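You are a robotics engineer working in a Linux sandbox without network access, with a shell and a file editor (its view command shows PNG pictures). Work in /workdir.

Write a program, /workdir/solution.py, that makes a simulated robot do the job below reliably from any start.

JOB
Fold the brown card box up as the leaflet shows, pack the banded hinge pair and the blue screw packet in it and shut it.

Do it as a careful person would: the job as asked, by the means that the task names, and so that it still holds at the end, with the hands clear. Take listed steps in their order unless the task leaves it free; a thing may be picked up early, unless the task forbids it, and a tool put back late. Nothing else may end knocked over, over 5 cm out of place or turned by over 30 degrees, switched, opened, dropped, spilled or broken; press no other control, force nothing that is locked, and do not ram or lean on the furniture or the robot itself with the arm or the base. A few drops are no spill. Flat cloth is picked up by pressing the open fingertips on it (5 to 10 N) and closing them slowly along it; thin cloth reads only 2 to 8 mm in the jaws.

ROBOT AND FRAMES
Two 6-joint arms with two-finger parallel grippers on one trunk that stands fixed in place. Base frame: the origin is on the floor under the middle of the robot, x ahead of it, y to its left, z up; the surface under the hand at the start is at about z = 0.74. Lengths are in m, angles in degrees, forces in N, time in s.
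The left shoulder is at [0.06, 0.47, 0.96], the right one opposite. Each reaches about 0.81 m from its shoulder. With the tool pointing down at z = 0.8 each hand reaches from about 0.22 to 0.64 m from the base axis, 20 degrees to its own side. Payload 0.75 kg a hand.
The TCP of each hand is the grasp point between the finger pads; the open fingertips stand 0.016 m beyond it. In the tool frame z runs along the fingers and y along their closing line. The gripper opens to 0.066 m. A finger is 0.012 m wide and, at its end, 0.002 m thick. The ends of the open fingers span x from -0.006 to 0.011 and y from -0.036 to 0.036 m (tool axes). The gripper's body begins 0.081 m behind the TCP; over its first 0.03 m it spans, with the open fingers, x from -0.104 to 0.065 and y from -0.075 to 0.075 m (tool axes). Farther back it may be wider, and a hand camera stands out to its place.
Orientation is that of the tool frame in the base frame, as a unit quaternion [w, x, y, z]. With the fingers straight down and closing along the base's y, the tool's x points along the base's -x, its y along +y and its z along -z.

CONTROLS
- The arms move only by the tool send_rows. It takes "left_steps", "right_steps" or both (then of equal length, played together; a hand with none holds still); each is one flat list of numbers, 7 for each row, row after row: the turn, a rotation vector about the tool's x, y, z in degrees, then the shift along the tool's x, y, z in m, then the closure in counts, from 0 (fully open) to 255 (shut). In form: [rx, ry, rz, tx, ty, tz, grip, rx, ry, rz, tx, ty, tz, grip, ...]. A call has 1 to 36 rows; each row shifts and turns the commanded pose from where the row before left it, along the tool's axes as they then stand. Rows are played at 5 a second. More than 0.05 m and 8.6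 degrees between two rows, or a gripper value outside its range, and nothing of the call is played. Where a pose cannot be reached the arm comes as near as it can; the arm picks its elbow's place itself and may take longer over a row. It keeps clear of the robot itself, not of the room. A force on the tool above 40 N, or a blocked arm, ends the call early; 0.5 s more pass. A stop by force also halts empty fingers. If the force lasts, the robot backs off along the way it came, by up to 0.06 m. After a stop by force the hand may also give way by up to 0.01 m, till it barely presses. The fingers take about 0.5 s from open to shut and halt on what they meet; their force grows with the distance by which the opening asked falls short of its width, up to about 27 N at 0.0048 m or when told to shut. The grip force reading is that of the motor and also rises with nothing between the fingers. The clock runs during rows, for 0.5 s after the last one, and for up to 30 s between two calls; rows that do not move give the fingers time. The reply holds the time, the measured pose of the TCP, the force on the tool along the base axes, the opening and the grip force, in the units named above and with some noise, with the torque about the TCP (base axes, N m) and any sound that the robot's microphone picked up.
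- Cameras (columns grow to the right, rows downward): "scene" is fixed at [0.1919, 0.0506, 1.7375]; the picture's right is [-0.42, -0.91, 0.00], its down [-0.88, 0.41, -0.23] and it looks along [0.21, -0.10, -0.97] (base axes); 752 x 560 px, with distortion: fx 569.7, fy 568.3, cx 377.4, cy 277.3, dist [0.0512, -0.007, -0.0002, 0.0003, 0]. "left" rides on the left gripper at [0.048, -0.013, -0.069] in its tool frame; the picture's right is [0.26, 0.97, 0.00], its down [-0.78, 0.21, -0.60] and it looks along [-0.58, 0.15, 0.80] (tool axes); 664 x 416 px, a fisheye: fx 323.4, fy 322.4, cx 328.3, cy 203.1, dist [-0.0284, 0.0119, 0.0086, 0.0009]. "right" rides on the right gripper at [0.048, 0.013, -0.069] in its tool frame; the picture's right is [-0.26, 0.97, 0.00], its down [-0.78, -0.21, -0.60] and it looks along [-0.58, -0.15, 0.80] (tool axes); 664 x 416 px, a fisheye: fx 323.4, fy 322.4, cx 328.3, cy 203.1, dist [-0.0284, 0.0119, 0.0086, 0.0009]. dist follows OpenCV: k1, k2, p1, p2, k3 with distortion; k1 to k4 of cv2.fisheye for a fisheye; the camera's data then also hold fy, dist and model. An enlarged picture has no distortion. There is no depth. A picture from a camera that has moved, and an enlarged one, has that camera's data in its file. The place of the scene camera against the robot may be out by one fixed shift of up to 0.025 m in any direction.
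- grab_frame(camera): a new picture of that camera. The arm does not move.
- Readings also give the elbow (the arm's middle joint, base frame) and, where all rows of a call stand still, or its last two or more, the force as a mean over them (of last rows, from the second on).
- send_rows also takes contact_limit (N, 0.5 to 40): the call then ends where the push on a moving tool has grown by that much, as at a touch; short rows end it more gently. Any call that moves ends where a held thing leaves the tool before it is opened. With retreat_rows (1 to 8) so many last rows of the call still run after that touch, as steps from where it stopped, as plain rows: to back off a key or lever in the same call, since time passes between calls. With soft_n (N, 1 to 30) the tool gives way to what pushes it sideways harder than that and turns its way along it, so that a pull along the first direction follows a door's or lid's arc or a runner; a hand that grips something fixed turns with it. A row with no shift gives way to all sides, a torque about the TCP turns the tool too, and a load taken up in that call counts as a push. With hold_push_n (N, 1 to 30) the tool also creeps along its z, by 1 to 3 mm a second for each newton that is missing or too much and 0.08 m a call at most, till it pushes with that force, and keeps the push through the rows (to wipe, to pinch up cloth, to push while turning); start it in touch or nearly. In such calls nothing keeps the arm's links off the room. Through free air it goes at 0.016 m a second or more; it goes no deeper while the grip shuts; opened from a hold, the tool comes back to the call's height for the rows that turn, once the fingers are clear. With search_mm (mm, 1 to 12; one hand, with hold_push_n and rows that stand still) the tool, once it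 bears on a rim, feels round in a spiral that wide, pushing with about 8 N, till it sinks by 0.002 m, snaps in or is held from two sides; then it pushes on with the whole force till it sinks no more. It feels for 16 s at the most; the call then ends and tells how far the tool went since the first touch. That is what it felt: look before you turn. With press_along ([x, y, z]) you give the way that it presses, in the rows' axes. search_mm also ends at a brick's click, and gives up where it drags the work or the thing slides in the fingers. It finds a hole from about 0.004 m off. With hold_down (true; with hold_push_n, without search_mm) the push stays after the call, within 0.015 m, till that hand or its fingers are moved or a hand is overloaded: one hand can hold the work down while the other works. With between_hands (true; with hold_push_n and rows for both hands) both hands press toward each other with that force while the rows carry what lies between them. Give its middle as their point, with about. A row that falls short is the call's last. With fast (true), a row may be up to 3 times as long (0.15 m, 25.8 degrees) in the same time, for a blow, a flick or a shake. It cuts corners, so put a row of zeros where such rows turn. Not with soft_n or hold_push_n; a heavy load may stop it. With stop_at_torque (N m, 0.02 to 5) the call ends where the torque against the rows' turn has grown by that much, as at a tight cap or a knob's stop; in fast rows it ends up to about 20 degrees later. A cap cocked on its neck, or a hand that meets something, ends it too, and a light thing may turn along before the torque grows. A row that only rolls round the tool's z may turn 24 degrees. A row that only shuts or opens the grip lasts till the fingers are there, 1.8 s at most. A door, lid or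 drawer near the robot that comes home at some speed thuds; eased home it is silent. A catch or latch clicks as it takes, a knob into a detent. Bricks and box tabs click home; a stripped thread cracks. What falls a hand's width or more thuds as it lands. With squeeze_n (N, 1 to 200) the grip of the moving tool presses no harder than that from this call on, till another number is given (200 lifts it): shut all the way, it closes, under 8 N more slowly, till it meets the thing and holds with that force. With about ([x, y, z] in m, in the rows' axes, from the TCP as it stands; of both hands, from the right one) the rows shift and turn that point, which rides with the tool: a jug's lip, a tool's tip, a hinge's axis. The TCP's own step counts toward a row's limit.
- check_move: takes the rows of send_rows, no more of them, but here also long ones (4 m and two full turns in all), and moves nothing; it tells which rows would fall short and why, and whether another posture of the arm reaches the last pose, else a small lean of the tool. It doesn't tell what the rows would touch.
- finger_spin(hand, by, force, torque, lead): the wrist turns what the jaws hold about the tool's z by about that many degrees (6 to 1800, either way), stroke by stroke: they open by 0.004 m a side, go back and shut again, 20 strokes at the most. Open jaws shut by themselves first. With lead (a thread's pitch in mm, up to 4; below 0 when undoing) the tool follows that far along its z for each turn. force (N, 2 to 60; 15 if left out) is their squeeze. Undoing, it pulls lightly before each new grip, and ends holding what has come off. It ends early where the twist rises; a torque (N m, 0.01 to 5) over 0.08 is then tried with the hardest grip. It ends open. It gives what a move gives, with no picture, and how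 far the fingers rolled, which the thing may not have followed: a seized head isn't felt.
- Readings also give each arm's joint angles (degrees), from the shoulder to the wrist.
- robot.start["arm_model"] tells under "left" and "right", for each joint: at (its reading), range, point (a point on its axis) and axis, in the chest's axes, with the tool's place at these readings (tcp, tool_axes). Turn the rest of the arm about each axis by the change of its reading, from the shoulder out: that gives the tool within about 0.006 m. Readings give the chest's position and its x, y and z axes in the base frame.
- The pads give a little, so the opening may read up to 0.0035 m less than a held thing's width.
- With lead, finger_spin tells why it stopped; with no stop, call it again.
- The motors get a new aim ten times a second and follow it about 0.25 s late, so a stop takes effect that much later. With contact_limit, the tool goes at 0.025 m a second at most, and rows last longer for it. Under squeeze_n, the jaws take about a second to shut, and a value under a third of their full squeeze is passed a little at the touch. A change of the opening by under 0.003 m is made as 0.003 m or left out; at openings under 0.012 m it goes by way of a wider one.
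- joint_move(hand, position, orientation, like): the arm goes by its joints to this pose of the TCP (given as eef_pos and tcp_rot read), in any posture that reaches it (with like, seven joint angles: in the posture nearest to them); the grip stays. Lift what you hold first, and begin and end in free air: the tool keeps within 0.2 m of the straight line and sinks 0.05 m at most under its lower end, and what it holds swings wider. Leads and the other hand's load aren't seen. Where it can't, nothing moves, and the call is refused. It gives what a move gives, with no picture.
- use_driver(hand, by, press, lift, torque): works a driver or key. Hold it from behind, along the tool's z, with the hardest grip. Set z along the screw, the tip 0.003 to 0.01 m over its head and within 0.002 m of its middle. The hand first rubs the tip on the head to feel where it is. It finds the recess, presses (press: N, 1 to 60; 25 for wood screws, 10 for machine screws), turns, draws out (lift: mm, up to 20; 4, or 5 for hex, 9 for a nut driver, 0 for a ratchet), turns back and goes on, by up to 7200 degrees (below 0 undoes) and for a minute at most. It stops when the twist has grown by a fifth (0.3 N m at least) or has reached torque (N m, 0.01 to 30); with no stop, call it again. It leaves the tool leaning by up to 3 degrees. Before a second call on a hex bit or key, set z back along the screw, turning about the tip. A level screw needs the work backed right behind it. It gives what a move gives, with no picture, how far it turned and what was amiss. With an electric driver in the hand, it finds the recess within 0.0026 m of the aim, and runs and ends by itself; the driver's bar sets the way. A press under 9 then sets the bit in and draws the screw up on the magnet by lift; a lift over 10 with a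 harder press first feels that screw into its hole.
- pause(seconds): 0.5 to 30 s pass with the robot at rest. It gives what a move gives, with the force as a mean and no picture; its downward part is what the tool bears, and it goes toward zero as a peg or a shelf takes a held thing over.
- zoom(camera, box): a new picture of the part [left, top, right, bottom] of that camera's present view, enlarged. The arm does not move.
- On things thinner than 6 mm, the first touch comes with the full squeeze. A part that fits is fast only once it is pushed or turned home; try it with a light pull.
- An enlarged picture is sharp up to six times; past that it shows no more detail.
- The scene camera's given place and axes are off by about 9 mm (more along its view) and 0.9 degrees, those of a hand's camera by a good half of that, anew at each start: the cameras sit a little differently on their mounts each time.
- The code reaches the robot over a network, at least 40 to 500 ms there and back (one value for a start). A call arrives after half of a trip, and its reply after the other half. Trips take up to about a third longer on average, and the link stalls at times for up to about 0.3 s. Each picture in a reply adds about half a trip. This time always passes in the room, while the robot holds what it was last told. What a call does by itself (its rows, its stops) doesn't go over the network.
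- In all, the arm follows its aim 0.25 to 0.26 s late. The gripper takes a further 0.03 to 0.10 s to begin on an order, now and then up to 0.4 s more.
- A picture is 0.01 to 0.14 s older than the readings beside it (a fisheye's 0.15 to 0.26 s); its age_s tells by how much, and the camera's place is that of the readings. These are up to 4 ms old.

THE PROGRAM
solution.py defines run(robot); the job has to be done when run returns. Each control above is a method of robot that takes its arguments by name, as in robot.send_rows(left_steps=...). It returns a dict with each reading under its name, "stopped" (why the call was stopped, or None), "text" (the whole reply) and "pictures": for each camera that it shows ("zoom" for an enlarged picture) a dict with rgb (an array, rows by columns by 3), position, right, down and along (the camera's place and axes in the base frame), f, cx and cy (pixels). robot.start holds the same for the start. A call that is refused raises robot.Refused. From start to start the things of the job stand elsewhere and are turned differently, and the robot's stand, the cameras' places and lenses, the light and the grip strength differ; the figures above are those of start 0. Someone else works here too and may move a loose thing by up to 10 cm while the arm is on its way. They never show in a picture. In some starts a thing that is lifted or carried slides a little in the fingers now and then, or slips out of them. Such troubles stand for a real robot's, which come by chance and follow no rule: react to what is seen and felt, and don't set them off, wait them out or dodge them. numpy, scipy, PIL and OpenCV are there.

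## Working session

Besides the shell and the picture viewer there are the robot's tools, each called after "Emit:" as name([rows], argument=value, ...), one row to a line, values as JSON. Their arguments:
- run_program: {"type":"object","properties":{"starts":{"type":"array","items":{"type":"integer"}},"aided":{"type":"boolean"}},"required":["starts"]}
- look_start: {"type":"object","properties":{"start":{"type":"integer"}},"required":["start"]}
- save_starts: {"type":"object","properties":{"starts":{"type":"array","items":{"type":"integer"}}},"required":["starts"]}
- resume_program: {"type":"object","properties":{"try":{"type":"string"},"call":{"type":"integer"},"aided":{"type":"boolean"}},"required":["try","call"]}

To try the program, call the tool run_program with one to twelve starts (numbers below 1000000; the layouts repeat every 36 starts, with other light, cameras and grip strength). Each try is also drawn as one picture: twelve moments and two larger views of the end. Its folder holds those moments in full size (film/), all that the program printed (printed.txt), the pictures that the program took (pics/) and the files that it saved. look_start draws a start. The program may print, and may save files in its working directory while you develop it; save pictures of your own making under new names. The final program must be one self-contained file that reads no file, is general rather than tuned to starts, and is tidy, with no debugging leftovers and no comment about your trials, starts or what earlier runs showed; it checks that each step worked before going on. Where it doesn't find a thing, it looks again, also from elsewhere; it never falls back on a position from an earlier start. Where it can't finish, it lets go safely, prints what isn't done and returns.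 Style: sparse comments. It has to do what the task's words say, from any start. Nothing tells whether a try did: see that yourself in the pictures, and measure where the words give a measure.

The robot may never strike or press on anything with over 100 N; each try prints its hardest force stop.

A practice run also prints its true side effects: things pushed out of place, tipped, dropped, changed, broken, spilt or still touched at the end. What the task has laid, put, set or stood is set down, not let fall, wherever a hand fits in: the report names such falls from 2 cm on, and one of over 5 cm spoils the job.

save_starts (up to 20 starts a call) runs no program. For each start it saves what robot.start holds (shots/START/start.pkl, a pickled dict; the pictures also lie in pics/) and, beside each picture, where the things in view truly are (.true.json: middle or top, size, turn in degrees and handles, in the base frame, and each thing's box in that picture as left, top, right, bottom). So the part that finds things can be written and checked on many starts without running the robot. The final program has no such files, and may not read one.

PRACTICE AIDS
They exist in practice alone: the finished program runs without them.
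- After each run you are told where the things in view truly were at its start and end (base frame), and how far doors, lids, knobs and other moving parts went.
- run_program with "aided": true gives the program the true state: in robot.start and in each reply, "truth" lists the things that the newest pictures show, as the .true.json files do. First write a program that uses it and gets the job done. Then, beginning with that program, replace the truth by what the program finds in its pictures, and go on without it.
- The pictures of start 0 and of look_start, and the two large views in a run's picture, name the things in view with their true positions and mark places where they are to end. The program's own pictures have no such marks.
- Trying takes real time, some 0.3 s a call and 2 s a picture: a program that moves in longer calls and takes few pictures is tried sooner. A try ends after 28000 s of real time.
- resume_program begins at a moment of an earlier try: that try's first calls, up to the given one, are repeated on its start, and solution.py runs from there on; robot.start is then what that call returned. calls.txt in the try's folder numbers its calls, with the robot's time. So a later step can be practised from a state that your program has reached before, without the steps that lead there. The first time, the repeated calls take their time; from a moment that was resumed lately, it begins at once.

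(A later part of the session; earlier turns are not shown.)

```bash
cd /workdir && sed -n 330,760p solution.py
```

```text
CARD = 3.0
MIDDLE = vec(0, 58, 0)
# Box frame: origin under the middle of the floor, +y toward the lid. Each panel: parent, a point on its crease, outward direction, outline.
Panel = namedtuple('Panel', 'parent crease out outline')


def mirrored(outline):
    return [(-x, y) for x, y in outline[::-1]]


def symmetric(*half):
    return list(half) + mirrored(half)


PANELS = {
    'floor': Panel(None, (0, 0), (0, 1), symmetric((86.5, -71.6), (86.5, 71.6))),
    'front wall': Panel('floor', (0, -71.6), (0, -1), symmetric((87.8, -121.7), (87.8, -76.8), (86.5, -71.6))),
    'wall top': Panel('front wall', (0, -121.7), (0, -1), symmetric((83.7, -128.3), (83.9, -121.7))),
    'inner wall': Panel('wall top', (0, -128.3), (0, -1), symmetric((80.7, -175), (83.7, -128.3))),
    'back wall': Panel('floor', (0, 71.6), (0, 1), symmetric((86.6, 71.6), (86.6, 121.6))),
    'lid': Panel('back wall', (0, 121.6), (0, 1), symmetric((82.5, 121.6), (82.5, 254.5))),
    'flap': Panel('lid', (0, 254.5), (0, 1), symmetric((77.3, 254.5), (65.8, 295.7)))}
for side, sign, flip in (('far', 1, list), ('near', -1, mirrored)):
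    PANELS.update({
        f'{side} side': Panel('floor', (86.5 * sign, 10), (sign, 0), flip([(86.5, -68.2), (136.5, -68.2), (136.5, 68.2), (86.5, 68.2)])),
        f'{side} front ear': Panel(f'{side} side', (86.5 * sign, -68.2), (0, -1),
                                   flip([(89.5, -68.2), (89.5, -127.2), (124.6, -127.2), (134.6, -107.2), (134.6, -68.2)])),
        f'{side} back ear': Panel(f'{side} side', (86.5 * sign, 68.2), (0, 1),
                                  flip([(89.5, 68.2), (134.6, 68.2), (134.6, 105.2), (124.6, 125.2), (89.5, 125.2)])),
        f'{side} wing': Panel('lid', (82.3 * sign, 202), (sign, 0), flip([(82.5, 127.6), (90.6, 129), (98.9, 134.8), (107.3, 144.3),
                                                                       (115.9, 157.4), (124.3, 173.5), (124.3, 231.1), (82.5, 247.3)])),
        f'{side} tab': Panel('inner wall', (0, -175), (0, -1), flip([(30, -175), (31.9, -178), (63.1, -178), (65, -175)]))})


def both_faces(outline, step=None):
    ring = np.array(outline, float)
    if step:
        ring = np.vstack([np.linspace(a, b, int(norm(b - a) / step) + 1, endpoint=False) for a, b in zip(ring, np.roll(ring, -1, 0))])
    return np.vstack([np.c_[ring, np.full(len(ring), z)] for z in (0, CARD)])


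CORNERS = {name: both_faces(panel.outline) for name, panel in PANELS.items()}
EDGES = {name: both_faces(panel.outline, 5) for name, panel in PANELS.items()}


class Box(namedtuple('Box', 'x y yaw angles')):
    """Where the box stands, and how far each crease is folded."""

    @property
    def origin(self):
        return vec(self.x, self.y, TABLE)

    def point(self, p):
        return self.origin + np.asarray(p, float) @ rz(self.yaw).T

    def local(self, p):
        return (np.asarray(p, float) - self.origin) @ rz(self.yaw)

    def way(self, tip, R, gap=None, force=(0, 0, 0)):
        return Way(self.point(tip), rz(self.yaw) @ R, gap, rz(self.yaw) @ np.asarray(force, float))

    def toward(self, goal, t):
        """That part of the way to the goal, turning about the middle of the blank."""
        yaw = self.yaw + t * wrap(goal.yaw - self.yaw)
        x, y, _ = (1 - t) * self.point(MIDDLE) + t * goal.point(MIDDLE) - rz(yaw) @ MIDDLE
        return self._replace(x=x, y=y, yaw=wrap(yaw))

    def angle(self, name):
        return self.angles.get(name, 0.0)

    def folded(self, angles):
        return self._replace(angles={**self.angles, **angles})

    def place(self, points):
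        """Points given per panel on the flat blank, as they now stand in the base frame."""
        frames = {None: (self.origin, rz(self.yaw))}
        for name, (parent, crease, out, _) in PANELS.items():
            t, R = frames[parent]
            if self.angle(name):
                pivot, Q = vec(*crease, CARD / 2), turn(vec(out[1], -out[0], 0) * self.angle(name))
                t, R = t + R @ (pivot - Q @ pivot), R @ Q
            frames[name] = t, R
        return {name: frames[name][0] + p @ frames[name][1].T for name, p in points.items()}


# ---------------------------------------------------------------- seeing

def picture_pose(picture):
    u, _, v = np.linalg.svd(np.array([picture['right'], picture['down'], picture['along']]).T)
    return 1000 * np.array(picture['position']), u @ v


def disc(radius):
    return cv2.getStructuringElement(cv2.MORPH_ELLIPSE, (2 * radius + 1, 2 * radius + 1))


def closed(mask, radius=2):
    return cv2.morphologyEx(mask.astype(np.uint8), cv2.MORPH_CLOSE, disc(radius))


def opened(mask, radius):
    return cv2.morphologyEx(mask.astype(np.uint8), cv2.MORPH_OPEN, disc(radius))


def warmth(rgb):
    """Red against blue; where the red is burnt out, it is guessed from the other two."""
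    red, green, blue = rgb.transpose(2, 0, 1)
    unclipped = np.maximum(red, green * (green / (blue + 1)) ** 0.75)
    red = red + (unclipped - red) * np.clip((red - 212) / 12, 0, 1)
    return (red - blue) / (red + green + blue + 20)


def sample(image, uv, order=1):
    return ndimage.map_coordinates(image, [uv[:, 1], uv[:, 0]], order=order, mode='nearest')


class View:
    """A picture without distortion: what in it is card, and where its camera stood."""

    def __init__(self, picture, camera=None, q=None):
        self.camera, self.q = camera, q
        self.given = self.pose = picture_pose(picture)
        self.f = picture['f']
        fisheye = picture.get('model') == 'fisheye'
        self.size = (920, 620) if fisheye else picture['rgb'].shape[1::-1]
        self.centre = vec(*self.size) / 2 if fisheye else vec(picture['cx'], picture['cy'])
        lens = np.array([[self.f, 0, picture['cx']], [0, picture.get('fy', self.f), picture['cy']], [0, 0, 1]])
        plain = np.array([[self.f, 0, self.centre[0]], [0, self.f, self.centre[1]], [0, 0, 1]])
        maps = (cv2.fisheye if fisheye else cv2).initUndistortRectifyMap(
            lens, np.array(picture.get('dist', np.zeros(5)), float), np.eye(3), plain, self.size, cv2.CV_32FC1)
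        rgb = cv2.GaussianBlur(cv2.remap(picture['rgb'], *maps, cv2.INTER_LINEAR).astype(np.float32), (0, 0), 0.8)
        light, warm = rgb.sum(2), warmth(rgb)
        bright = np.percentile(light, 90)
        grey = warm[(light > 0.4 * bright) & (np.abs(warm) < 0.09)]
        self.cast = np.median(grey[grey < np.percentile(grey, 10) + 0.05]) if len(grey) > 3000 else 0.01
        self.rgb = np.uint8(rgb + 0.5)
        self.card = closed(opened(warm - self.cast > 0.072, 1))
        self.frame = cv2.remap(np.ones(picture['rgb'].shape[:2], np.uint8), *maps, cv2.INTER_NEAREST)
        self.lit = self.frame & (1 - opened(light < bright * np.where(np.abs(warm - self.cast - 0.075) < 0.035, 0.3, 0.17), 2))
        self.hide(self.blank())

    def hide(self, mask):
        """Takes out what the robot covers, and measures the distance to the card's outline."""
        self.known = self.lit & (mask == 0)
        card, bare = self.known & self.card, self.known & (1 - self.card)
        self.distance = cv2.distanceTransform(1 - card, cv2.DIST_L2, 5) - cv2.distanceTransform(1 - bare, cv2.DIST_L2, 5)
        self.distance -= 0.5 * np.sign(self.distance)
        self.clear = cv2.erode(self.known, disc(4), borderValue=0)

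    def project(self, points, pose=None):
        p, R = pose or self.pose
        c = (points - p) @ R
        return self.centre + self.f * c[:, :2] / np.maximum(c[:, 2:], 15)

    def blank(self):
        return np.zeros(self.size[::-1], np.uint8)

    def draw(self, box):
        mask = self.blank()
        for corners in box.place(CORNERS).values():
            cv2.fillConvexPoly(mask, cv2.convexHull(np.round(16 * self.project(corners)).astype(np.int32)), 1, shift=4)
        return mask

    def outline(self, box):
        """The points of the box's edges that lie on its outline here, per panel."""
        inner = cv2.erode(closed(self.draw(box)), disc(1))
        chosen = {}
        for name, points in box.place(EDGES).items():
            uv = self.project(points)
            keep = (sample(inner, uv, 0) == 0) & (sample(self.clear, uv, 0) > 0)
            if keep.any():
                chosen[name] = EDGES[name][keep]
        return chosen

    def misses(self, box, outline, pose=None):
        if not outline:
            return np.zeros(0)
        return sample(self.distance, self.project(np.vstack(list(box.place(outline).values())), pose))

    def mismatch(self, box):
        return cv2.countNonZero((self.draw(box) ^ self.card) & self.known)

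    def from_above(self, image, low, high, step, height=CARD):
        """The picture as a map of the plane at that height; rows run along x."""
        x, y = np.mgrid[low[0]:high[0]:step, low[1]:high[1]:step]
        uv = self.project(np.c_[x.ravel(), y.ravel(), np.full(x.size, TABLE + height)]).astype(np.float32).reshape(*x.shape, 2)
        return cv2.remap(image, uv[..., 0], uv[..., 1], cv2.INTER_LINEAR)

    def plan(self, box, low, step, size):
        shape, eye = np.zeros((size, size), np.float32), self.pose[0]
        for corners in box.place(CORNERS).values():
            flat = eye + (corners - eye) * (eye[2] - TABLE - CARD) / np.maximum(eye[2] - corners[:, 2:], 20)
            cv2.fillConvexPoly(shape, cv2.convexHull(np.round(16 * (flat[:, 1::-1] - low[::-1]) / step).astype(np.int32)), 1, shift=4)
        return shape


def solve(residuals, x, spread, scale, rounds=4, start=None):
    """Robust Gauss-Newton with a prior of that spread about the start; residuals are in pixels."""
    x, spread = np.array(x, float), np.asarray(spread, float)
    start = x.copy() if start is None else start
    for _ in range(rounds):
        r = residuals(x)
        J = np.array([(residuals(x + d) - residuals(x - d)) / 0.3 for d in 0.15 * np.eye(len(x))]).T
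        weight = 0.1 / (1 + (r / scale) ** 2) ** 2 / max(scale / 2, 1) ** 2
        x -= np.linalg.solve(J.T @ (weight[:, None] * J) + np.diag(spread ** -2), J.T @ (weight * r) + (x - start) / spread ** 2)
    return x


def search(views, box, reach, turns, step=4):
    """The best place for the box within that reach and among those turns."""
    low, high = box.origin[:2] - 340, box.origin[:2] + 340
    maps = [view.from_above(view.known * (2 * view.card.astype(np.float32) - 1), low - reach, high + reach, step) for view in views]
    best = -np.inf, box
    for yaw in box.yaw + np.asarray(turns):
        shapes = [view.plan(box._replace(yaw=yaw), low, step, 680 // step) for view in views]
        score = sum(cv2.matchTemplate(seen, 2 * shape - cv2.dilate(shape, disc(3)), cv2.TM_CCORR) for seen, shape in zip(maps, shapes))
        i, j = np.unravel_index(score.argmax(), score.shape)
        if score[i, j] > best[0]:
            best = score[i, j], box._replace(x=box.x + i * step - reach, y=box.y + j * step - reach, yaw=wrap(yaw))
    return best[1]


def refine(views, box, names=(), scales=(10, 4, 2)):
    """Fits the box's place and the named creases to the outlines."""
    def at(x):
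        return Box(*x[:3], box.angles).folded(dict(zip(names, x[3:])))

    x = start = vec(*box[:3], *map(box.angle, names))
    for scale in scales:
        outlines = [view.outline(at(x)) for view in views]
        x = solve(lambda x: np.concatenate([view.misses(at(x), outline) for view, outline in zip(views, outlines)]),
                  x, [15, 15, 6] + [8] * len(names), scale, 3, start)
    return at(x)


def agreement(views, box, names=PANELS):
    """The share of the outline of the named panels that lies on the card's edge, and how much of it is in view."""
    misses = np.concatenate([view.misses(box, {n: p for n, p in view.outline(box).items() if n in names}) for view in views])
    return (np.mean(np.abs(misses) < 2) if len(misses) else 0.0), len(misses)


def fit(views, box, names):
    """Tries all angles of the named creases, two at a time, and refines the best."""
    for scales in ((10, 4), (4, 2)):
        for pair in (names[i:i + 2] for i in range(0, len(names), 2)):
            grid = product(*(range(0, {'inner wall': 130, 'lid': 97}.get(name, 101), 4 * len(pair)) for name in pair))
            box = min((box, *(box.folded(dict(zip(pair, angles))) for angles in grid)), key=lambda b: sum(view.mismatch(b) for view in views))
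        box = refine(views, box, names, scales)
    return box


def track(views, box, names, reach):
    """Fits the box both from where it was left and from the best match within that reach."""
    starts = box, search(views, box, reach, range(-reach // 5, reach // 5 + 1, 3))
    return max((fit(views, start, names) for start in starts), key=lambda b: agreement(views, b)[0])


# ---------------------------------------------------------------- looking and calibrating

PARKED = {'left': Way(vec(300, 450, 980), tool(-50, 15), OPEN), 'right': Way(vec(300, -330, 990), tool(50, 15), OPEN)}
FINGER = vec(*[(x, y, z) for z, xs, ys in ((16, (-4, 9), (33, 36)), (-45, (-22, 27), (33, 57)), (-81, (-17, 22), (33, 58)))
               for x in xs for y in ys])
LANDMARKS = vec((80, -175, CARD), (-80, -175, CARD), (135, 0, CARD), (-135, 0, CARD), (120, 230, CARD), (-120, 230, CARD))
RIM = np.vstack([CORNERS[name][CORNERS[name][:, 2] > 0][1::2] for name in PANELS if 'ear' in name or 'wing' in name or 'tab' in name])
# Per hand: joint offsets, the camera's shift and turn, the outline's bias. For the scene camera the last three only.
HAND_SPREAD = vec(1.5, 1, 1, 2.5, 2, 3, 5, 5, 6, 0.5, 0.5, 0.5, 0.5)
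SCENE_SPREAD = vec(20, 20, 20, 1, 1, 1, 0.5)


def other(hand):
    return HANDS[1 - HANDS.index(hand)]


class Looker(Rig):
    """Knows where the box is, and how the arms' readings differ from the truth."""

    box = None
    scene_error = np.zeros(6)

    def park(self, *hands):
        self.swing(**{h: PARKED[h] for h in hands})

    def in_free_air(self, hand, q):
        balls, others = self.arms[hand].balls(q), self.arms[other(hand)].balls(self.arms[other(hand)].q)
        x, _, z, r = balls.T
        apart = np.linalg.norm(balls[:, None, :3] - others[:, :3], axis=2) - r[:, None] - others[:, 3]
        return bool(np.all(z - r - TABLE > np.clip(1.7 * (x + r - 540), 140, 300)) and apart.min() > 40)

    def pose(self, view, errors=None):
        if view.camera in HANDS:
            return self.arms[view.camera].camera(view.q[view.camera], errors)
        errors = self.scene_error if errors is None else errors
        return view.given[0] + errors[:3], view.given[1] @ turn(errors[3:6])

    def placed(self, view):
        """Gives the view its camera's place as now known, and hides the robot in it."""
        view.pose, mask = self.pose(view), view.blank()
        for hand, arm in self.arms.items():
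            if hand == view.camera:
                for side in (1, -1):
                    cv2.fillConvexPoly(mask, cv2.convexHull(np.int32(view.project(FINGER * (1, side, 1), arm.seat()))), 1)
                continue
            balls = arm.balls(view.q[hand])
            depth = (balls[:, :3] - view.pose[0]) @ view.pose[1][:, 2]
            for (u, v), r, d in zip(view.project(balls[:, :3]), balls[:, 3], depth):
                if d > r:
                    cv2.circle(mask, (int(u), int(v)), int(view.f * r / d), 1, -1)
        view.hide(cv2.dilate(mask, disc(8)))
        return view

    def view(self, camera, around=None):
        """A new picture; the scene's is enlarged around the given points."""
        if around is None:
            picture = self.robot.grab_frame(camera=camera)['pictures'][camera]
        else:
            whole = self.robot.start['pictures'][camera]
            eye, axes = picture_pose(whole)
            c = (around - eye - self.scene_error[:3]) @ axes
            uv, size = vec(whole['cx'], whole['cy']) + whole['f'] * c[:, :2] / c[:, 2:], vec(*whole['rgb'].shape[1::-1])
            span = size * np.clip(((np.ptp(uv, axis=0) + 90) / size).max(), 0.2, 0.98)
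            corner = np.clip((uv.min(0) + uv.max(0) - span) / 2, 0, size - span - 1)
            picture = self.robot.zoom(camera=camera, box=[int(x) for x in (*corner, *corner + span)])['pictures']['zoom']
        return self.placed(View(picture, camera, {h: arm.joints(self.reading) for h, arm in self.arms.items()}))

    def stand(self, **ways):
        self.swing(rest=2, **ways)

    def telling_ways(self, hand, count):
        """Ways to see the flat blank, each chosen to tell the most about the arm's errors that the others leave open."""
        arm, rim = self.arms[hand], self.box.point(RIM)
        sample_view = self.placed(View(self.robot.start['pictures'][hand], hand, {h: a.q for h, a in self.arms.items()}))
        window = cv2.erode(sample_view.frame, disc(30), borderValue=0)
        for side in (1, -1):
            hull = cv2.convexHull(np.int32(sample_view.project(FINGER * (1, side, 1), arm.mount)))
            cv2.polylines(cv2.fillConvexPoly(window, hull, 0), [hull], True, 0, 50)
        choices = []
        for yaw, azimuth, tilt, distance in product(range(-150, 151, 30), range(0, 360, 45), (0, 22, 44), (290, 370, 480)):
            R = rz(azimuth) @ ry(-tilt) @ rz(-azimuth) @ tool(yaw, 0) @ ry(25)
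            way = arm.gaze(rim.mean(0), R, distance)
            q = arm.joints_for(way.tip, way.R)
            if (tilt or not azimuth) and arm.within(q, 10) and way.tip[0] > 250 and self.in_free_air(hand, q):
                seen = rim[sample(window, sample_view.project(rim, arm.camera(q)), 0) > 0]
                if len(seen) > 0.5 * len(rim):
                    J = np.array([(sample_view.project(seen, arm.camera(q, d)) - sample_view.project(seen, arm.camera(q, -d))).ravel() / 0.2
                                  for d in 0.1 * np.eye(12)]).T
                    choices.append((way, q, J.T @ J / 3))
        known, last = np.diag(HAND_SPREAD[:12] ** -2), arm.q
        for _ in range(count):
            choices.sort(key=lambda c: np.abs(c[1] - last).max() / 250 - np.linalg.slogdet(known + c[2])[1])
            for i, (way, q, gain) in enumerate(choices):
                if all(self.in_free_air(hand, p) for p in np.linspace(last, q, 8)):
                    known, last = known + gain, q
                    del choices[i]
                    yield way
                    break

    def calibrate(self):
        """The flat blank is the target: its outline in many views gives each joint's offset and each camera's place."""
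        views = [self.view('scene', self.box.point(RIM))]
        for hand in HANDS:
            for way in self.telling_ways(hand, 9):
                self.stand(**{hand: way})
                views.append(self.view(hand))
            self.park(hand)
        return self.fit_cameras(views)

    def fit_cameras(self, views):
        part = {'left': slice(3, 16), 'right': slice(16, 29), 'scene': slice(29, 36)}

        def project(x, view, points):
            return view.project(Box(*x[:3], {}).point(points), self.pose(view, x[part[view.camera]]))

        def marks(x):
            return np.concatenate([(project(x, view, LANDMARKS) - seen).ravel() for view, seen in zip(views, apparent)])

        def edges(x):
            return np.concatenate([sample(view.distance, project(x, view, points)) + x[part[view.camera]][-1]
                                   for view, points in zip(views, outlines)])

        def adopt(x):
            self.box, self.scene_error = Box(*x[:3], {}), x[part['scene']][:6]
            for hand, arm in self.arms.items():
                arm.offset, arm.mount_error = x[part[hand]][:6], x[part[hand]][6:12]

        apparent = [view.project(search([view], self.box, 96, range(-15, 16, 3)).point(LANDMARKS)) for view in views]
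        x = start = np.r_[self.box[:3], np.zeros(33)]
        spread = np.r_[30, 30, 5, HAND_SPREAD, HAND_SPREAD, SCENE_SPREAD]
        for scale in (60, 20, 8):
            x = solve(marks, x, spread * 4, scale, 2, start)
        for scale in (10, 5, 2.5, 1.5):
            adopt(x)
            outlines = [np.vstack([np.zeros((0, 3)), *self.placed(view).outline(self.box).values()]) for view in views]
            x = solve(edges, x, spread, scale, 3, start)
        adopt(x)
        good = sum(agreement([self.placed(view)], self.box)[0] < 0.6 for view in views) < 3
        if not good:
            adopt(start)
        for hand in HANDS:
            self.settle(hand)
        return good

    def find_blank(self):
        view = self.view('scene')
        self.box = refine([view], search([view], Box(420, 150, 0, {}), 240, range(0, 360, 6), 8))
        return agreement([view], self.box)[0]

    def post(self, hand):
        """Where a free hand watches from: each looks along the box from its own end."""
        side = self.arms[hand].side
        target = vec(np.clip(self.box.x, 330, 440), self.box.y + (0 if side > 0 else 115), TABLE)
        return self.arms[hand].gaze(target, tool(92 * side, 18), 420)

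    def survey(self, close):
        self.stand(**{h: self.post(h) for h in HANDS})
        corners = np.vstack(list(self.box.place(CORNERS).values()))
        return [self.view('scene', corners if close else None)] + [self.view(h) for h in HANDS]

    def look(self, *names):
        """Finds the box again, and the angles of the named creases; if it is not where it was left, the search widens."""
        for reach in (60, 180, 240, 60):
            self.views = self.survey(reach == 60)
            box = track(self.views, self.box, names, reach)
            if agreement(self.views, box)[0] < 0.45:
                names = (*names, *(n for n in ('far side', 'near side', 'front wall', 'back wall') if n not in names))
                continue
            moved, self.box = norm(box.origin - self.box.origin), box
            if moved < 70:
                return
        raise Failed('the box is not found again')
```

```bash
cd /workdir && ls runs/003_start1 runs/003_start1/pics | head -30; ls runs/004_start1/pics | head; ls start0 start0/pics; ls /tmp/*.png -la
```

```text
runs/003_start1:
calls.txt
film
film.png
pics
printed.txt
solution.py

runs/003_start1/pics:
000_left.json
000_left.png
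000_right.json
000_right.png
000_scene.json
000_scene.png
001_zoom.json
001_zoom.png
002_zoom.json
002_zoom.png
003_zoom.json
003_zoom.png
004_zoom.json
004_zoom.png
005_zoom.json
005_zoom.png
006_zoom.json
006_zoom.png
007_zoom.json
007_zoom.png
008_zoom.json
000_left.json
000_left.png
000_right.json
000_right.png
000_scene.json
000_scene.png
023_scene.json
023_scene.png
024_zoom.json
024_zoom.png
start0:
pics

start0/pics:
000_left.json
000_left.png
000_right.json
000_right.png
000_scene.json
000_scene.png
-rw-r--r-- 1 agent agent  767708 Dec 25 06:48 /tmp/a.png
-rw-r--r-- 1 agent agent   96908 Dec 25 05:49 /tmp/b.png
-rw-r--r-- 1 agent agent  283889 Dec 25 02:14 /tmp/lay.png
-rw-r--r-- 1 agent agent 3093899 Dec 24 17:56 /tmp/m0.png
-rw-r--r-- 1 agent agent 3080369 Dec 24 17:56 /tmp/m1.png
-rw-r--r-- 1 agent agent 3048204 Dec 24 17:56 /tmp/m2.png
-rw-r--r-- 1 agent agent 2238890 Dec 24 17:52 /tmp/m3.png
-rw-r--r-- 1 agent agent 2474046 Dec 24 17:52 /tmp/m4.png
-rw-r--r-- 1 agent agent 2476432 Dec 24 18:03 /tmp/rect.png
-rw-r--r-- 1 agent agent  105196 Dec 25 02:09 /tmp/s12.png
-rw-r--r-- 1 agent agent  110578 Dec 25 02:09 /tmp/s3.png
-rw-r--r-- 1 agent agent   95934 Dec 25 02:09 /tmp/s8.png
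```

```bash
cd /workdir && sed -n 760,1115p solution.py
```

```text
# ---------------------------------------------------------------- folding

# Panels that one hand lifts off the table: their width, and how far behind the crease the inner finger stands to press them over.
WIDTH = {'side': 50, 'wing': 42, 'flap': 41.2, 'wall': 46.7}
FRONT = ('front wall', 'wall top', 'inner wall')
SPRUNG, LOCKED = dict(zip(FRONT, (55, 40, 65))), dict(zip(FRONT, (90, 80, 100)))
# As the inner wall is rolled over: the angles of the wall's top and of the inner wall, and how far out on that the finger lies.
ROLL = (6, 24, 34), (14, 42, 33), (26, 56, 30), (36, 78, 27), (40, 98, 28), (46, 112, 29), (56, 118, 30)
# Where two hands may press on the blank to turn it: near corners, so that each load bears right under its finger.
SPOTS = symmetric((60, 130), (56, -118), (120, 56), (120, -56), (112, 220))


def over_front(lean):
    """The right hand astride the front wall; it also leans to the side, away from where its wrist would lock."""
    return rx(lean) @ tool(0, np.interp(lean, (8, 34), (18, -4)))


class Folder(Looker):
    """The single moves of folding. Ways are given in the box's frame."""

    def at(self, *way, **more):
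        return self.box.way(*way, **more)

    def come(self, hand, way, over, short=7):
        idle = self.arms[other(hand)].way.tip[2] > TABLE + 200
        self.swing(**{hand: shifted(way, over)}, **{other(hand): PARKED[other(hand)]} if idle else {})
        self.move(hand, shifted(way, over * short / norm(over)), speed=13)
        if self.miss(hand) @ over > 10 * norm(over):
            raise Upset(f'the {hand} hand has landed on something')
        self.settle(hand)

    def leave(self, hand, by=Z * 90):
        way = relaxed(self.arms[hand].way)
        self.move(hand, way, shifted(way, by), speed=15, rows=2)

    def back_out(self):
        """Lets go, and draws each hand that is at work back along its fingers."""
        for hand, arm in self.arms.items():
            way = relaxed(arm.way)._replace(gap=min(self.gap(hand) + 12, OPEN))
            if way.tip[2] < TABLE + 200:
                for goal in (way, shifted(way, -45 * way.R[:, 2]), shifted(way, -45 * way.R[:, 2] + 50 * Z)):
                    try:
                        self.move(hand, goal, speed=10, rows=4)
                    except Upset:
                        pass

    def hold(self, hand, spot, R, gap=OPEN, force=20):
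        way = self.at((*spot, CARD + 6 * abs(R[2, 0])), R, gap)
        self.come(hand, way, Z * 90)
        self.move(hand, way, way._replace(force=-force * Z), speed=3, rows=3)

    def tow(self, goal, *hands):
        """Slides the box under the hands that press or grip it."""
        box, twist = self.box, wrap(goal.yaw - self.box.yaw)
        n = 2 + int(norm(goal.point(MIDDLE) - box.point(MIDDLE)) / 8 + abs(twist) / 4)
        ways = {h: self.arms[h].way for h in hands}
        self.play({h: [way._replace(tip=box.toward(goal, t).point(box.local(way.tip)), R=rz(t * twist * (len(hands) == 1)) @ way.R)
                       for t in np.arange(1, n + 1) / n] for h, way in ways.items()})
        self.box = goal
        self.play({h: self.arms[h].line([shifted(self.arms[h].way, -np.clip(self.miss(h), -20, 20) * (1.2, 1.2, 0))], rows=4) for h in hands})

    def slide(self, x, y):
        self.hold('left', (0, 10), tool(-90 - self.box.yaw, 0), force=10)
        self.tow(self.box._replace(x=x, y=y), 'left')
        self.leave('left')

    def swivel(self, goal):
        """Each hand presses on one end of the blank, and together they turn it."""
        box = self.box

        def merit(spots):
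            left, right = (np.array([box.toward(goal, t).point((*spot, 0)) for t in (0, 0.5, 1)]) for spot in spots)
            too_near, too_far = 285 - min(*left[:, 0], *right[:, 0]), max(map(norm, right - self.arms['right'].shoulder)) - 715
            return min(*(left - right)[:, 1], 240) - 3 * max(too_near, 0) - max(too_far, 0) - 0.3 * norm(np.mean(spots, 0))

        spots = max(product(SPOTS, SPOTS), key=merit)
        tips = [box.toward(goal, t).point((*spots[1], CARD)) for t in np.linspace(0, 1, 7)]
        R = next((R for R in (self.arms['right'].leaning(tips, 6, skew=skew) for skew in (0, 20)) if R is not None), None)
        if R is None:
            return self.slide(min(box.x, goal.x), min(box.y, goal.y))
        self.hold('left', spots[0], tool(-90 - box.yaw, 15), 0, 10)
        self.hold('right', spots[1], rz(-box.yaw) @ R, 0, 10)
        self.tow(goal, *HANDS)
        self.leave('right')
        self.leave('left')

    def square_tray(self):
        way = self.at((-20, -68, 28), tool(0, 0), 36)
        self.come('right', way, Z * 70, 0)
        self.move('right', way._replace(gap=0), rows=6, squeeze_n=20)
        self.tow(self.box._replace(yaw=0), 'right')
        self.release()

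    def release(self):
        way = relaxed(self.arms['right'].way)
        self.move('right', *[way._replace(gap=gap) for gap in (13, 18, 24, 34)], rows=2)
        self.leave('right', Z * 70)

    def straddle(self, name):
        """Ways of a hand astride a crease: the inner fingertip stands on the card behind it, and the hand leans about that tip."""
        crease, out = vec(*PANELS[name].crease, 0), vec(*PANELS[name].out, 0)
        upright = tool(-90 if out[0] else 0, 0)

        def way(lean, gap, back, z=CARD, push=18):
            Q = turn(np.cross(out, Z) * lean)
            return self.at(crease - out * back + Z * z + Q @ out * gap / 2, Q @ upright, gap, -push * Z)
        return way, WIDTH[name.split()[-1]]

    def lift_edge(self, name):
        """With both fingertips down, one on the table, the jaws close on the flat panel's edge and roll it up."""
        (astride, width), back = self.straddle(name), 4
        wide, out = width + back + 6, rz(self.box.yaw) @ vec(*PANELS[name].out, 0)

        def level(lean, gap=wide, push=24, pull=0):
            way = astride(lean, gap, back, max(CARD, -gap * sin(lean)) + 0.8, push)
            return way._replace(force=way.force - pull * out)

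        lean = -4
        self.come('left', level(lean, push=0), Z * 75)
        self.move('left', level(lean, push=0), level(lean), speed=3, rows=3)
        for step in range(12):
            on_outer = np.cross(Z, out) @ self.reading['left_moment'] > 0.1
            if on_outer and step:
                break
            lean += -2 if on_outer else 0.6
            self.move('left', level(lean))
        self.move('left', level(lean, wide - 6, pull=4)._replace(gap=wide - 15), rows=5, squeeze_n=9)
        gap = self.gap('left')
        self.move('left', level(8, gap + 1, pull=5)._replace(gap=gap - 9), level(42, gap - 1, pull=5)._replace(gap=width - 10), spin=4)
        self.let_go(astride, 42, back)

    def let_go(self, astride, lean, back):
        gap = self.gap('left')
        self.move('left', astride(lean, gap, back, push=9), rows=2)
        self.move('left', astride(lean - 5, OPEN, back, push=9), rows=int((OPEN - gap) / 4) + 1)
        self.move('left', astride(lean - 5, OPEN, back, push=0), astride(lean - 8, OPEN, back - 2, 9, 0),
                  astride(0, OPEN, back - 2, 11, 0), rows=2)
        self.leave('left')

    def close_in(self, name, back):
        """Sets the outer pad against the raised panel's edge and the inner finger down behind the crease."""
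        (astride, width), angle = self.straddle(name), self.box.angle(name)
        span = width * cos(angle)
        gap = min(span + 1.5 * sin(angle) + back, OPEN)
        first = astride(0, OPEN, OPEN - span - 9, 9, 0)
        self.come('left', first, Z * 80)
        self.move('left', first, astride(0, gap, back + 4, 7, 0), speed=4, rows=2)
        self.move('left', astride(0, gap, back + 4, push=0), astride(0, gap, back + 4), rows=2)
        return lambda lean, gap, behind, *rest, **more: astride(lean, gap, behind + 4, *rest, **more)

    def stroke(self, name):
        """Takes a slightly raised panel by its edge and rolls it farther."""
        width, angle = self.straddle(name)[1], self.box.angle(name)
        back = min(OPEN - width * cos(angle) - 3, 26)
        astride, ways = self.close_in(name, back), []
        for lean in np.linspace(0, 42, 7):
            rise = np.clip((width * sin(angle) - 1.5 * cos(angle) - 1.5 + back * sin(lean) + 1.5 * cos(lean)) / width, 0, 1)
            gap = width * np.sqrt(1 - rise ** 2) + 1.5 * rise + back * cos(lean) - 1.5 * sin(lean)
            if rise >= 0.93 and ways:
                break
            ways.append(astride(lean, gap - 1, back)._replace(gap=gap - 5))
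        if rise > 0.85:
            lean = np.clip(lean, 32, 40)
            ways += [astride(lean, back * cos(lean) + gap, back) for gap in (14, 8, 2)]
        self.move('left', ways[0], *ways, spin=4, speed=3, rows=2, squeeze_n=9)
        self.let_go(astride, lean, back)

    def press_over(self, name, back, top, seconds):
        """Folds a half raised panel far past upright and holds it there, so that it springs back to upright."""
        radius, angle = 0.56 * self.straddle(name)[1], min(self.box.angle(name), 100)
        astride = self.close_in(name, back)

        def arc(a, push=18):
            u, z = radius * cos(a) + 1.5 * sin(a) + back, radius * sin(a) - 1.5 * cos(a) - 1.5
            return astride(atan(z, u), min(np.hypot(u, z), OPEN), back, push=push)

        self.move('left', *map(arc, np.linspace(angle + 8, top, 10)), spin=4, rows=2, squeeze_n=20)
        self.wait(seconds)
        self.move('left', *[arc(a, 11) for a in np.linspace(top, 65, 12)], astride(10, OPEN, back, push=0),
                  astride(10, OPEN, back - 4, 8, 0), astride(0, OPEN, back - 14, 12, 0), astride(0, OPEN, back - 14, 100, 0), speed=14)

    def fold_ear(self, name, start):
        """The fingers fork the ear from wide open about that angle, and swing it in; a pinch tells whether it has come along."""
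        (x, y), end = PANELS[name].crease, PANELS[name].out[1]

        def fork(angle, gap, radius=42):
            out = vec(-np.sign(x) * sin(angle), end * cos(angle), 0)
            azimuth = atan(out[1], out[0])
            return self.at(vec(x, y, 30) + radius * out, tool(azimuth, 20) if x < 0 else tool(azimuth + 180, 0), gap)

        self.come('left', fork(start, 58, 37), Z * 60, 0)
        self.move('left', fork(start + 4, 5), rows=6)
        self.move('left', *[fork(a, 5) for a in np.linspace(start + 16, 158, 13)], spin=7)
        self.wait(12)
        rest = 95 if end > 0 else 86
        self.move('left', *[fork(a, 5) for a in np.linspace(146, rest, 5)], spin=7)
        self.move('left', fork(rest, 0), rows=6, squeeze_n=12)
        if self.gap('left') < 1:
            raise Upset(f'the {name} is not between the fingers')
        if end > 0:
            self.move('left', shifted(fork(rest, 0), -7 * Z)._replace(force=-3 * Z), shifted(fork(rest, 0), -5 * Z), rows=4)
        self.move('left', shifted(fork(rest - 3, 20), -5 * Z * (end > 0)), rows=3)
        self.leave('left', Z * 60)
        self.box = self.box.folded({name: 90})

    def scoop_front(self):
        """One finger slides under the lifted inner wall and raises the whole front."""
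        Q = rx(50)

        def under(radius, angle):
            return self.at(vec(0, -71.6 - radius * cos(angle), 1.5 + radius * sin(angle)) + Q @ Y * OPEN / 2, Q @ tool(0, 0), OPEN)

        self.come('right', under(116, 6), vec(0, -2, 56), 0)
        self.move('right', under(108, 1.8), under(78, 2.5), speed=4)
        self.move('right', under(74, 11), under(71, 22), under(69, 35), speed=5)
        self.move('right', under(68, 50), under(67, 65), under(67, 80), under(67, 94), speed=8)
        self.wait(8)
        self.move('right', under(74, 80), under(78, 55), under(85, 40), under(120, 35), under(140, 50), speed=12)

    def rolling(self, wall, top, inner, out, push=0, clear=1):
        """The upper fingertip lies on the inner wall, and the lower one stays just clear of the front wall."""
        t = wall + top + inner
        y = -71.6 - 50.1 * cos(wall) - 6.6 * cos(wall + top) - out * cos(t) - 2.5 * sin(t)
        z = 1.5 + 50.1 * sin(wall) + 6.6 * sin(wall + top) + out * sin(t) - 2.5 * cos(t)
        lean = np.clip((268 - t) * 0.62, 3, 46)
        gap = max((y + 73.1 + np.interp(t, (190, 224, 250), (7 * clear, 3 * clear, -1))) / cos(lean), 30 * (t < 180))
        return self.at(vec(-44, y, z) - rx(lean) @ Y * gap / 2, over_front(lean), gap, (0, 0, push * min(cos(t), 0)))

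    def roll_front(self):
        """Stands the front wall up and rolls the inner wall over it."""
        wall, top, inner = map(self.box.angle, FRONT)
        self.come('right', self.rolling(max(wall - 23, 15), top, inner, 28), vec(0, -6, 62), 0)
        self.move('right', *[self.rolling(a, top + 1, inner + 2, 32) for a in np.linspace(wall - 10, 85, 6)], speed=7)
        self.box = self.box.folded(SPRUNG)
        for stage in ROLL:
            self.move('right', self.rolling(87 + 2 * (stage[0] > 30), *stage, 6), speed=3, spin=3, squeeze_n=200)

    def roll_again(self):
        """Once rolled, the inner wall hangs over: the lower finger has to stand the front wall up."""
        def behind(wall):
            return self.at(vec(-44, -71.6 - 28 * cos(wall) - 2 * sin(wall), 1.5 + 28 * sin(wall) - 2 * cos(wall)) + rx(50) @ Y * OPEN / 2,
                           over_front(50), OPEN)

        self.come('right', behind(25), vec(0, -45, 40), 0)
        self.move('right', *map(behind, (45, 65, 86)), speed=4)
        for top, inner, out in ROLL[2:]:
            self.move('right', self.rolling(88, top, inner, out + 4, 6, 0), speed=3, spin=3, squeeze_n=200)

    def pinch_front(self):
        """Pinches the two walls together low down, where that leaves the ridge free."""
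        def astride(z, gap):
            return self.at((-44, -73.3 + max(gap, 11) / 2, z), over_front(3), gap)

        self.move('right', astride(28, 21), astride(17, 21), speed=2, rows=3, squeeze_n=9)
        self.move('right', astride(17, 0), rows=6)
        if self.gap('right') > 12.5:
            self.move('right', astride(17, 0), astride(19, 0)._replace(force=8 * Z), astride(17, 0), rows=7, squeeze_n=200)
        if self.gap('right') < 4:
            raise Upset('the front wall is not in the pinch')

    def lock_front(self):
        """The flat side of the left fingers presses on the ridge until the tabs snap into their slots.

        Easing the pinch lets the ridge sink, and easing the press lets tabs that have landed short slide on."""
        pinch = self.arms['right'].way
        self.leave('left', 40 * Z)
        self.box = self.box._replace(y=self.box.y + self.box.local(self.tip('right')[0])[1] + 69)
        way = self.at((46, -84, 60), tool(-90, 70), 0)
        self.move('left', shifted(way, vec(0, 55, 14)), shifted(way, 9 * Z), speed=12)
        self.settle('left')
        self.move('left', way, speed=3)
        for force, squeeze in (30, 9), (33, 27), (35, 6), (35, 27), (36, 9):
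            self.move('left', shifted(way, -4 * Z)._replace(force=-force * Z), rows=9)
            if 'click' not in self.heard:
                self.move('right', *[pinch._replace(gap=gap) for gap in (14, 14, 0, 0)], rows=4, squeeze_n=squeeze)
            self.move('left', way, rows=5)
            if 'click' in self.heard:
                self.box = self.box.folded(LOCKED)
                break
        self.move('left', shifted(way, 10 * Z), shifted(way, vec(0, 55, 25)), speed=12, rows=2)
        self.leave('left', vec(0, 40, 60))
        self.release()

    def lift_lid(self):
        """Takes the lid by its flap and bends the back wall up."""
        flap = min(self.box.angle('flap'), 66)

        def grip(wall, lid, bend, gap, out=16):
            slope = wall + lid
            tip = vec(35, 71.6 + 50 * cos(wall) + 132.9 * cos(slope) + out * cos(slope + bend),
                      1.5 + 50 * sin(wall) + 132.9 * sin(slope) + out * sin(slope + bend))
            return self.at(tip, rx(slope + bend - 90) @ tool(0, 0), gap)

        first = self.box.angle('back wall'), self.box.angle('lid'), flap
        self.come('left', grip(*first, 36), grip(*first, 36, 95).tip - grip(*first, 36).tip, 0)
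        self.move('left', grip(*first, 0), rows=10, squeeze_n=12)
        if self.gap('left') < 1:
            raise Upset('the flap is not in the pinch')
        arc = [grip(wall, min(wall / 4, 6), flap - wall / 3.5, 0) for wall in np.linspace(first[0], 77, 26)]
        self.move('left', *[way for way in arc if self.arms['left'].reaches(way.tip, way.R)], speed=12, spin=4)
        self.wait(5)
        self.move('left', *[grip(wall, wall / 14, flap - wall / 5, 0) for wall in (60, 51, 42)], speed=12, spin=4)
        self.move('left', grip(40, 2, flap - 8, 24), rows=4)
        self.move('left', grip(38, 2, flap - 8, 24, 70), speed=12)
        self.box = self.box.folded({'back wall': 36, 'lid': 3, 'flap': flap - 8})

    def behind_lid(self, wall, lid, push=0, forward=0):
        """The upper finger lies on the lid's outside and the lower one behind the back wall."""
        slope = wall + lid
        r = np.interp(slope, (40, 90, 150), (64, 50, 54))
        y, z = 71.6 + 50 * cos(wall) + r * cos(slope) + 2.5 * sin(slope), 1.5 + 50 * sin(wall) + r * sin(slope) - 2.5 * cos(slope)
        lean = np.interp(slope, (15, 42, 90, 125, 155, 180), (60, 71, 52, 48, 36, 24))
        gap = np.clip((np.interp(slope, (80, 110, 152, 165), (73.5, 105, 90, 73.5)) - y) / cos(lean), 6, OPEN)
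        return self.at(vec(0, y, z) + rx(-lean) @ Y * gap / 2, rx(-lean) @ tool(0, 0), gap, (0, -push * sin(slope) - forward, push * cos(slope)))

    def lid_over(self):
        """The left hand brings the lid over, while the right one keeps the box from sliding."""
        wall, lid = self.box.angle('back wall'), self.box.angle('lid')
        self.come('right', self.at((0, -84, 40), tool(90, 44), 50), vec(0, -6, 90), 0)
        self.box = self.box._replace(y=max(self.box.y + 5, 92), yaw=0)
        self.move('right', self.at((0, -77, 38), tool(90, 44), 50), speed=3)
        way = self.behind_lid(wall - 3, lid - 8)
        self.swing(left=shifted(way, vec(0, 125, 75)))
        self.move('left', shifted(way, vec(0, 100, 35)), way, speed=12)
        self.move('left', *[self.behind_lid(wall + (90 - wall) * t, lid + 8 * t, 2) for t in np.linspace(0, 1, 6)], speed=7, spin=3)
        self.move('left', *[self.behind_lid(91, a, 5, 2) for a in (20, 30, 38, 45, 50, 56) if a > min(lid + 8, 50)], speed=4, spin=3, squeeze_n=12)
        self.move('right', shifted(self.arms['right'].way, vec(0, -40, 25)), speed=8)
        self.move('left', self.behind_lid(91, 63, 5, 2), speed=3)

    def tuck(self):
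        """The right fingertips bend the flap in behind the front wall, and the left hand shuts the lid on it."""
        def on_flap(slope, bend, push=0, down=33):
            a = bend - slope
            tip = vec(0, 71.6 - 132.9 * cos(slope) - down * cos(a) - 4.5 * sin(a), 51.6 + 132.9 * sin(slope) - down * sin(a) + 4.5 * cos(a))
            return self.at(tip, tool(90, 50), 50, (0, push, 0))

        flap = self.box.angle('flap')
        way = on_flap(28, flap - 18)
        self.move('right', shifted(way, vec(0, -35, 5)), way, speed=8)
        self.settle('right')
        self.move('right', on_flap(28, flap, 1), on_flap(28, flap + 15, 3), on_flap(27, 87, 5), on_flap(26, 98, 6, 31), on_flap(24, 107, 6, 29), speed=3)
        self.play({'right': self.arms['right'].line([on_flap(19, 106, 6, 26), on_flap(15, 104, 6, 25)], rows=5),
                   'left': self.arms['left'].line([self.behind_lid(91, 74, 5, 4)], rows=10)})
        self.move('left', self.behind_lid(91, 78, 7, 2), speed=3)
        self.move('right', shifted(relaxed(self.arms['right'].way), vec(0, -25, 6)), speed=6)
        self.move('left', self.behind_lid(91, 90, 7), speed=3, spin=2)
        self.wait(20)
        self.leave('left', vec(0, 25, 50))
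        self.leave('right', vec(0, -15, 50))
        self.box = self.box.folded({'back wall': 90, 'lid': 90, 'flap': 90})


# ---------------------------------------------------------------- the things to pack

# The mark is the part that has a colour of its own: the hinge pair's band, and all of the packet.
```

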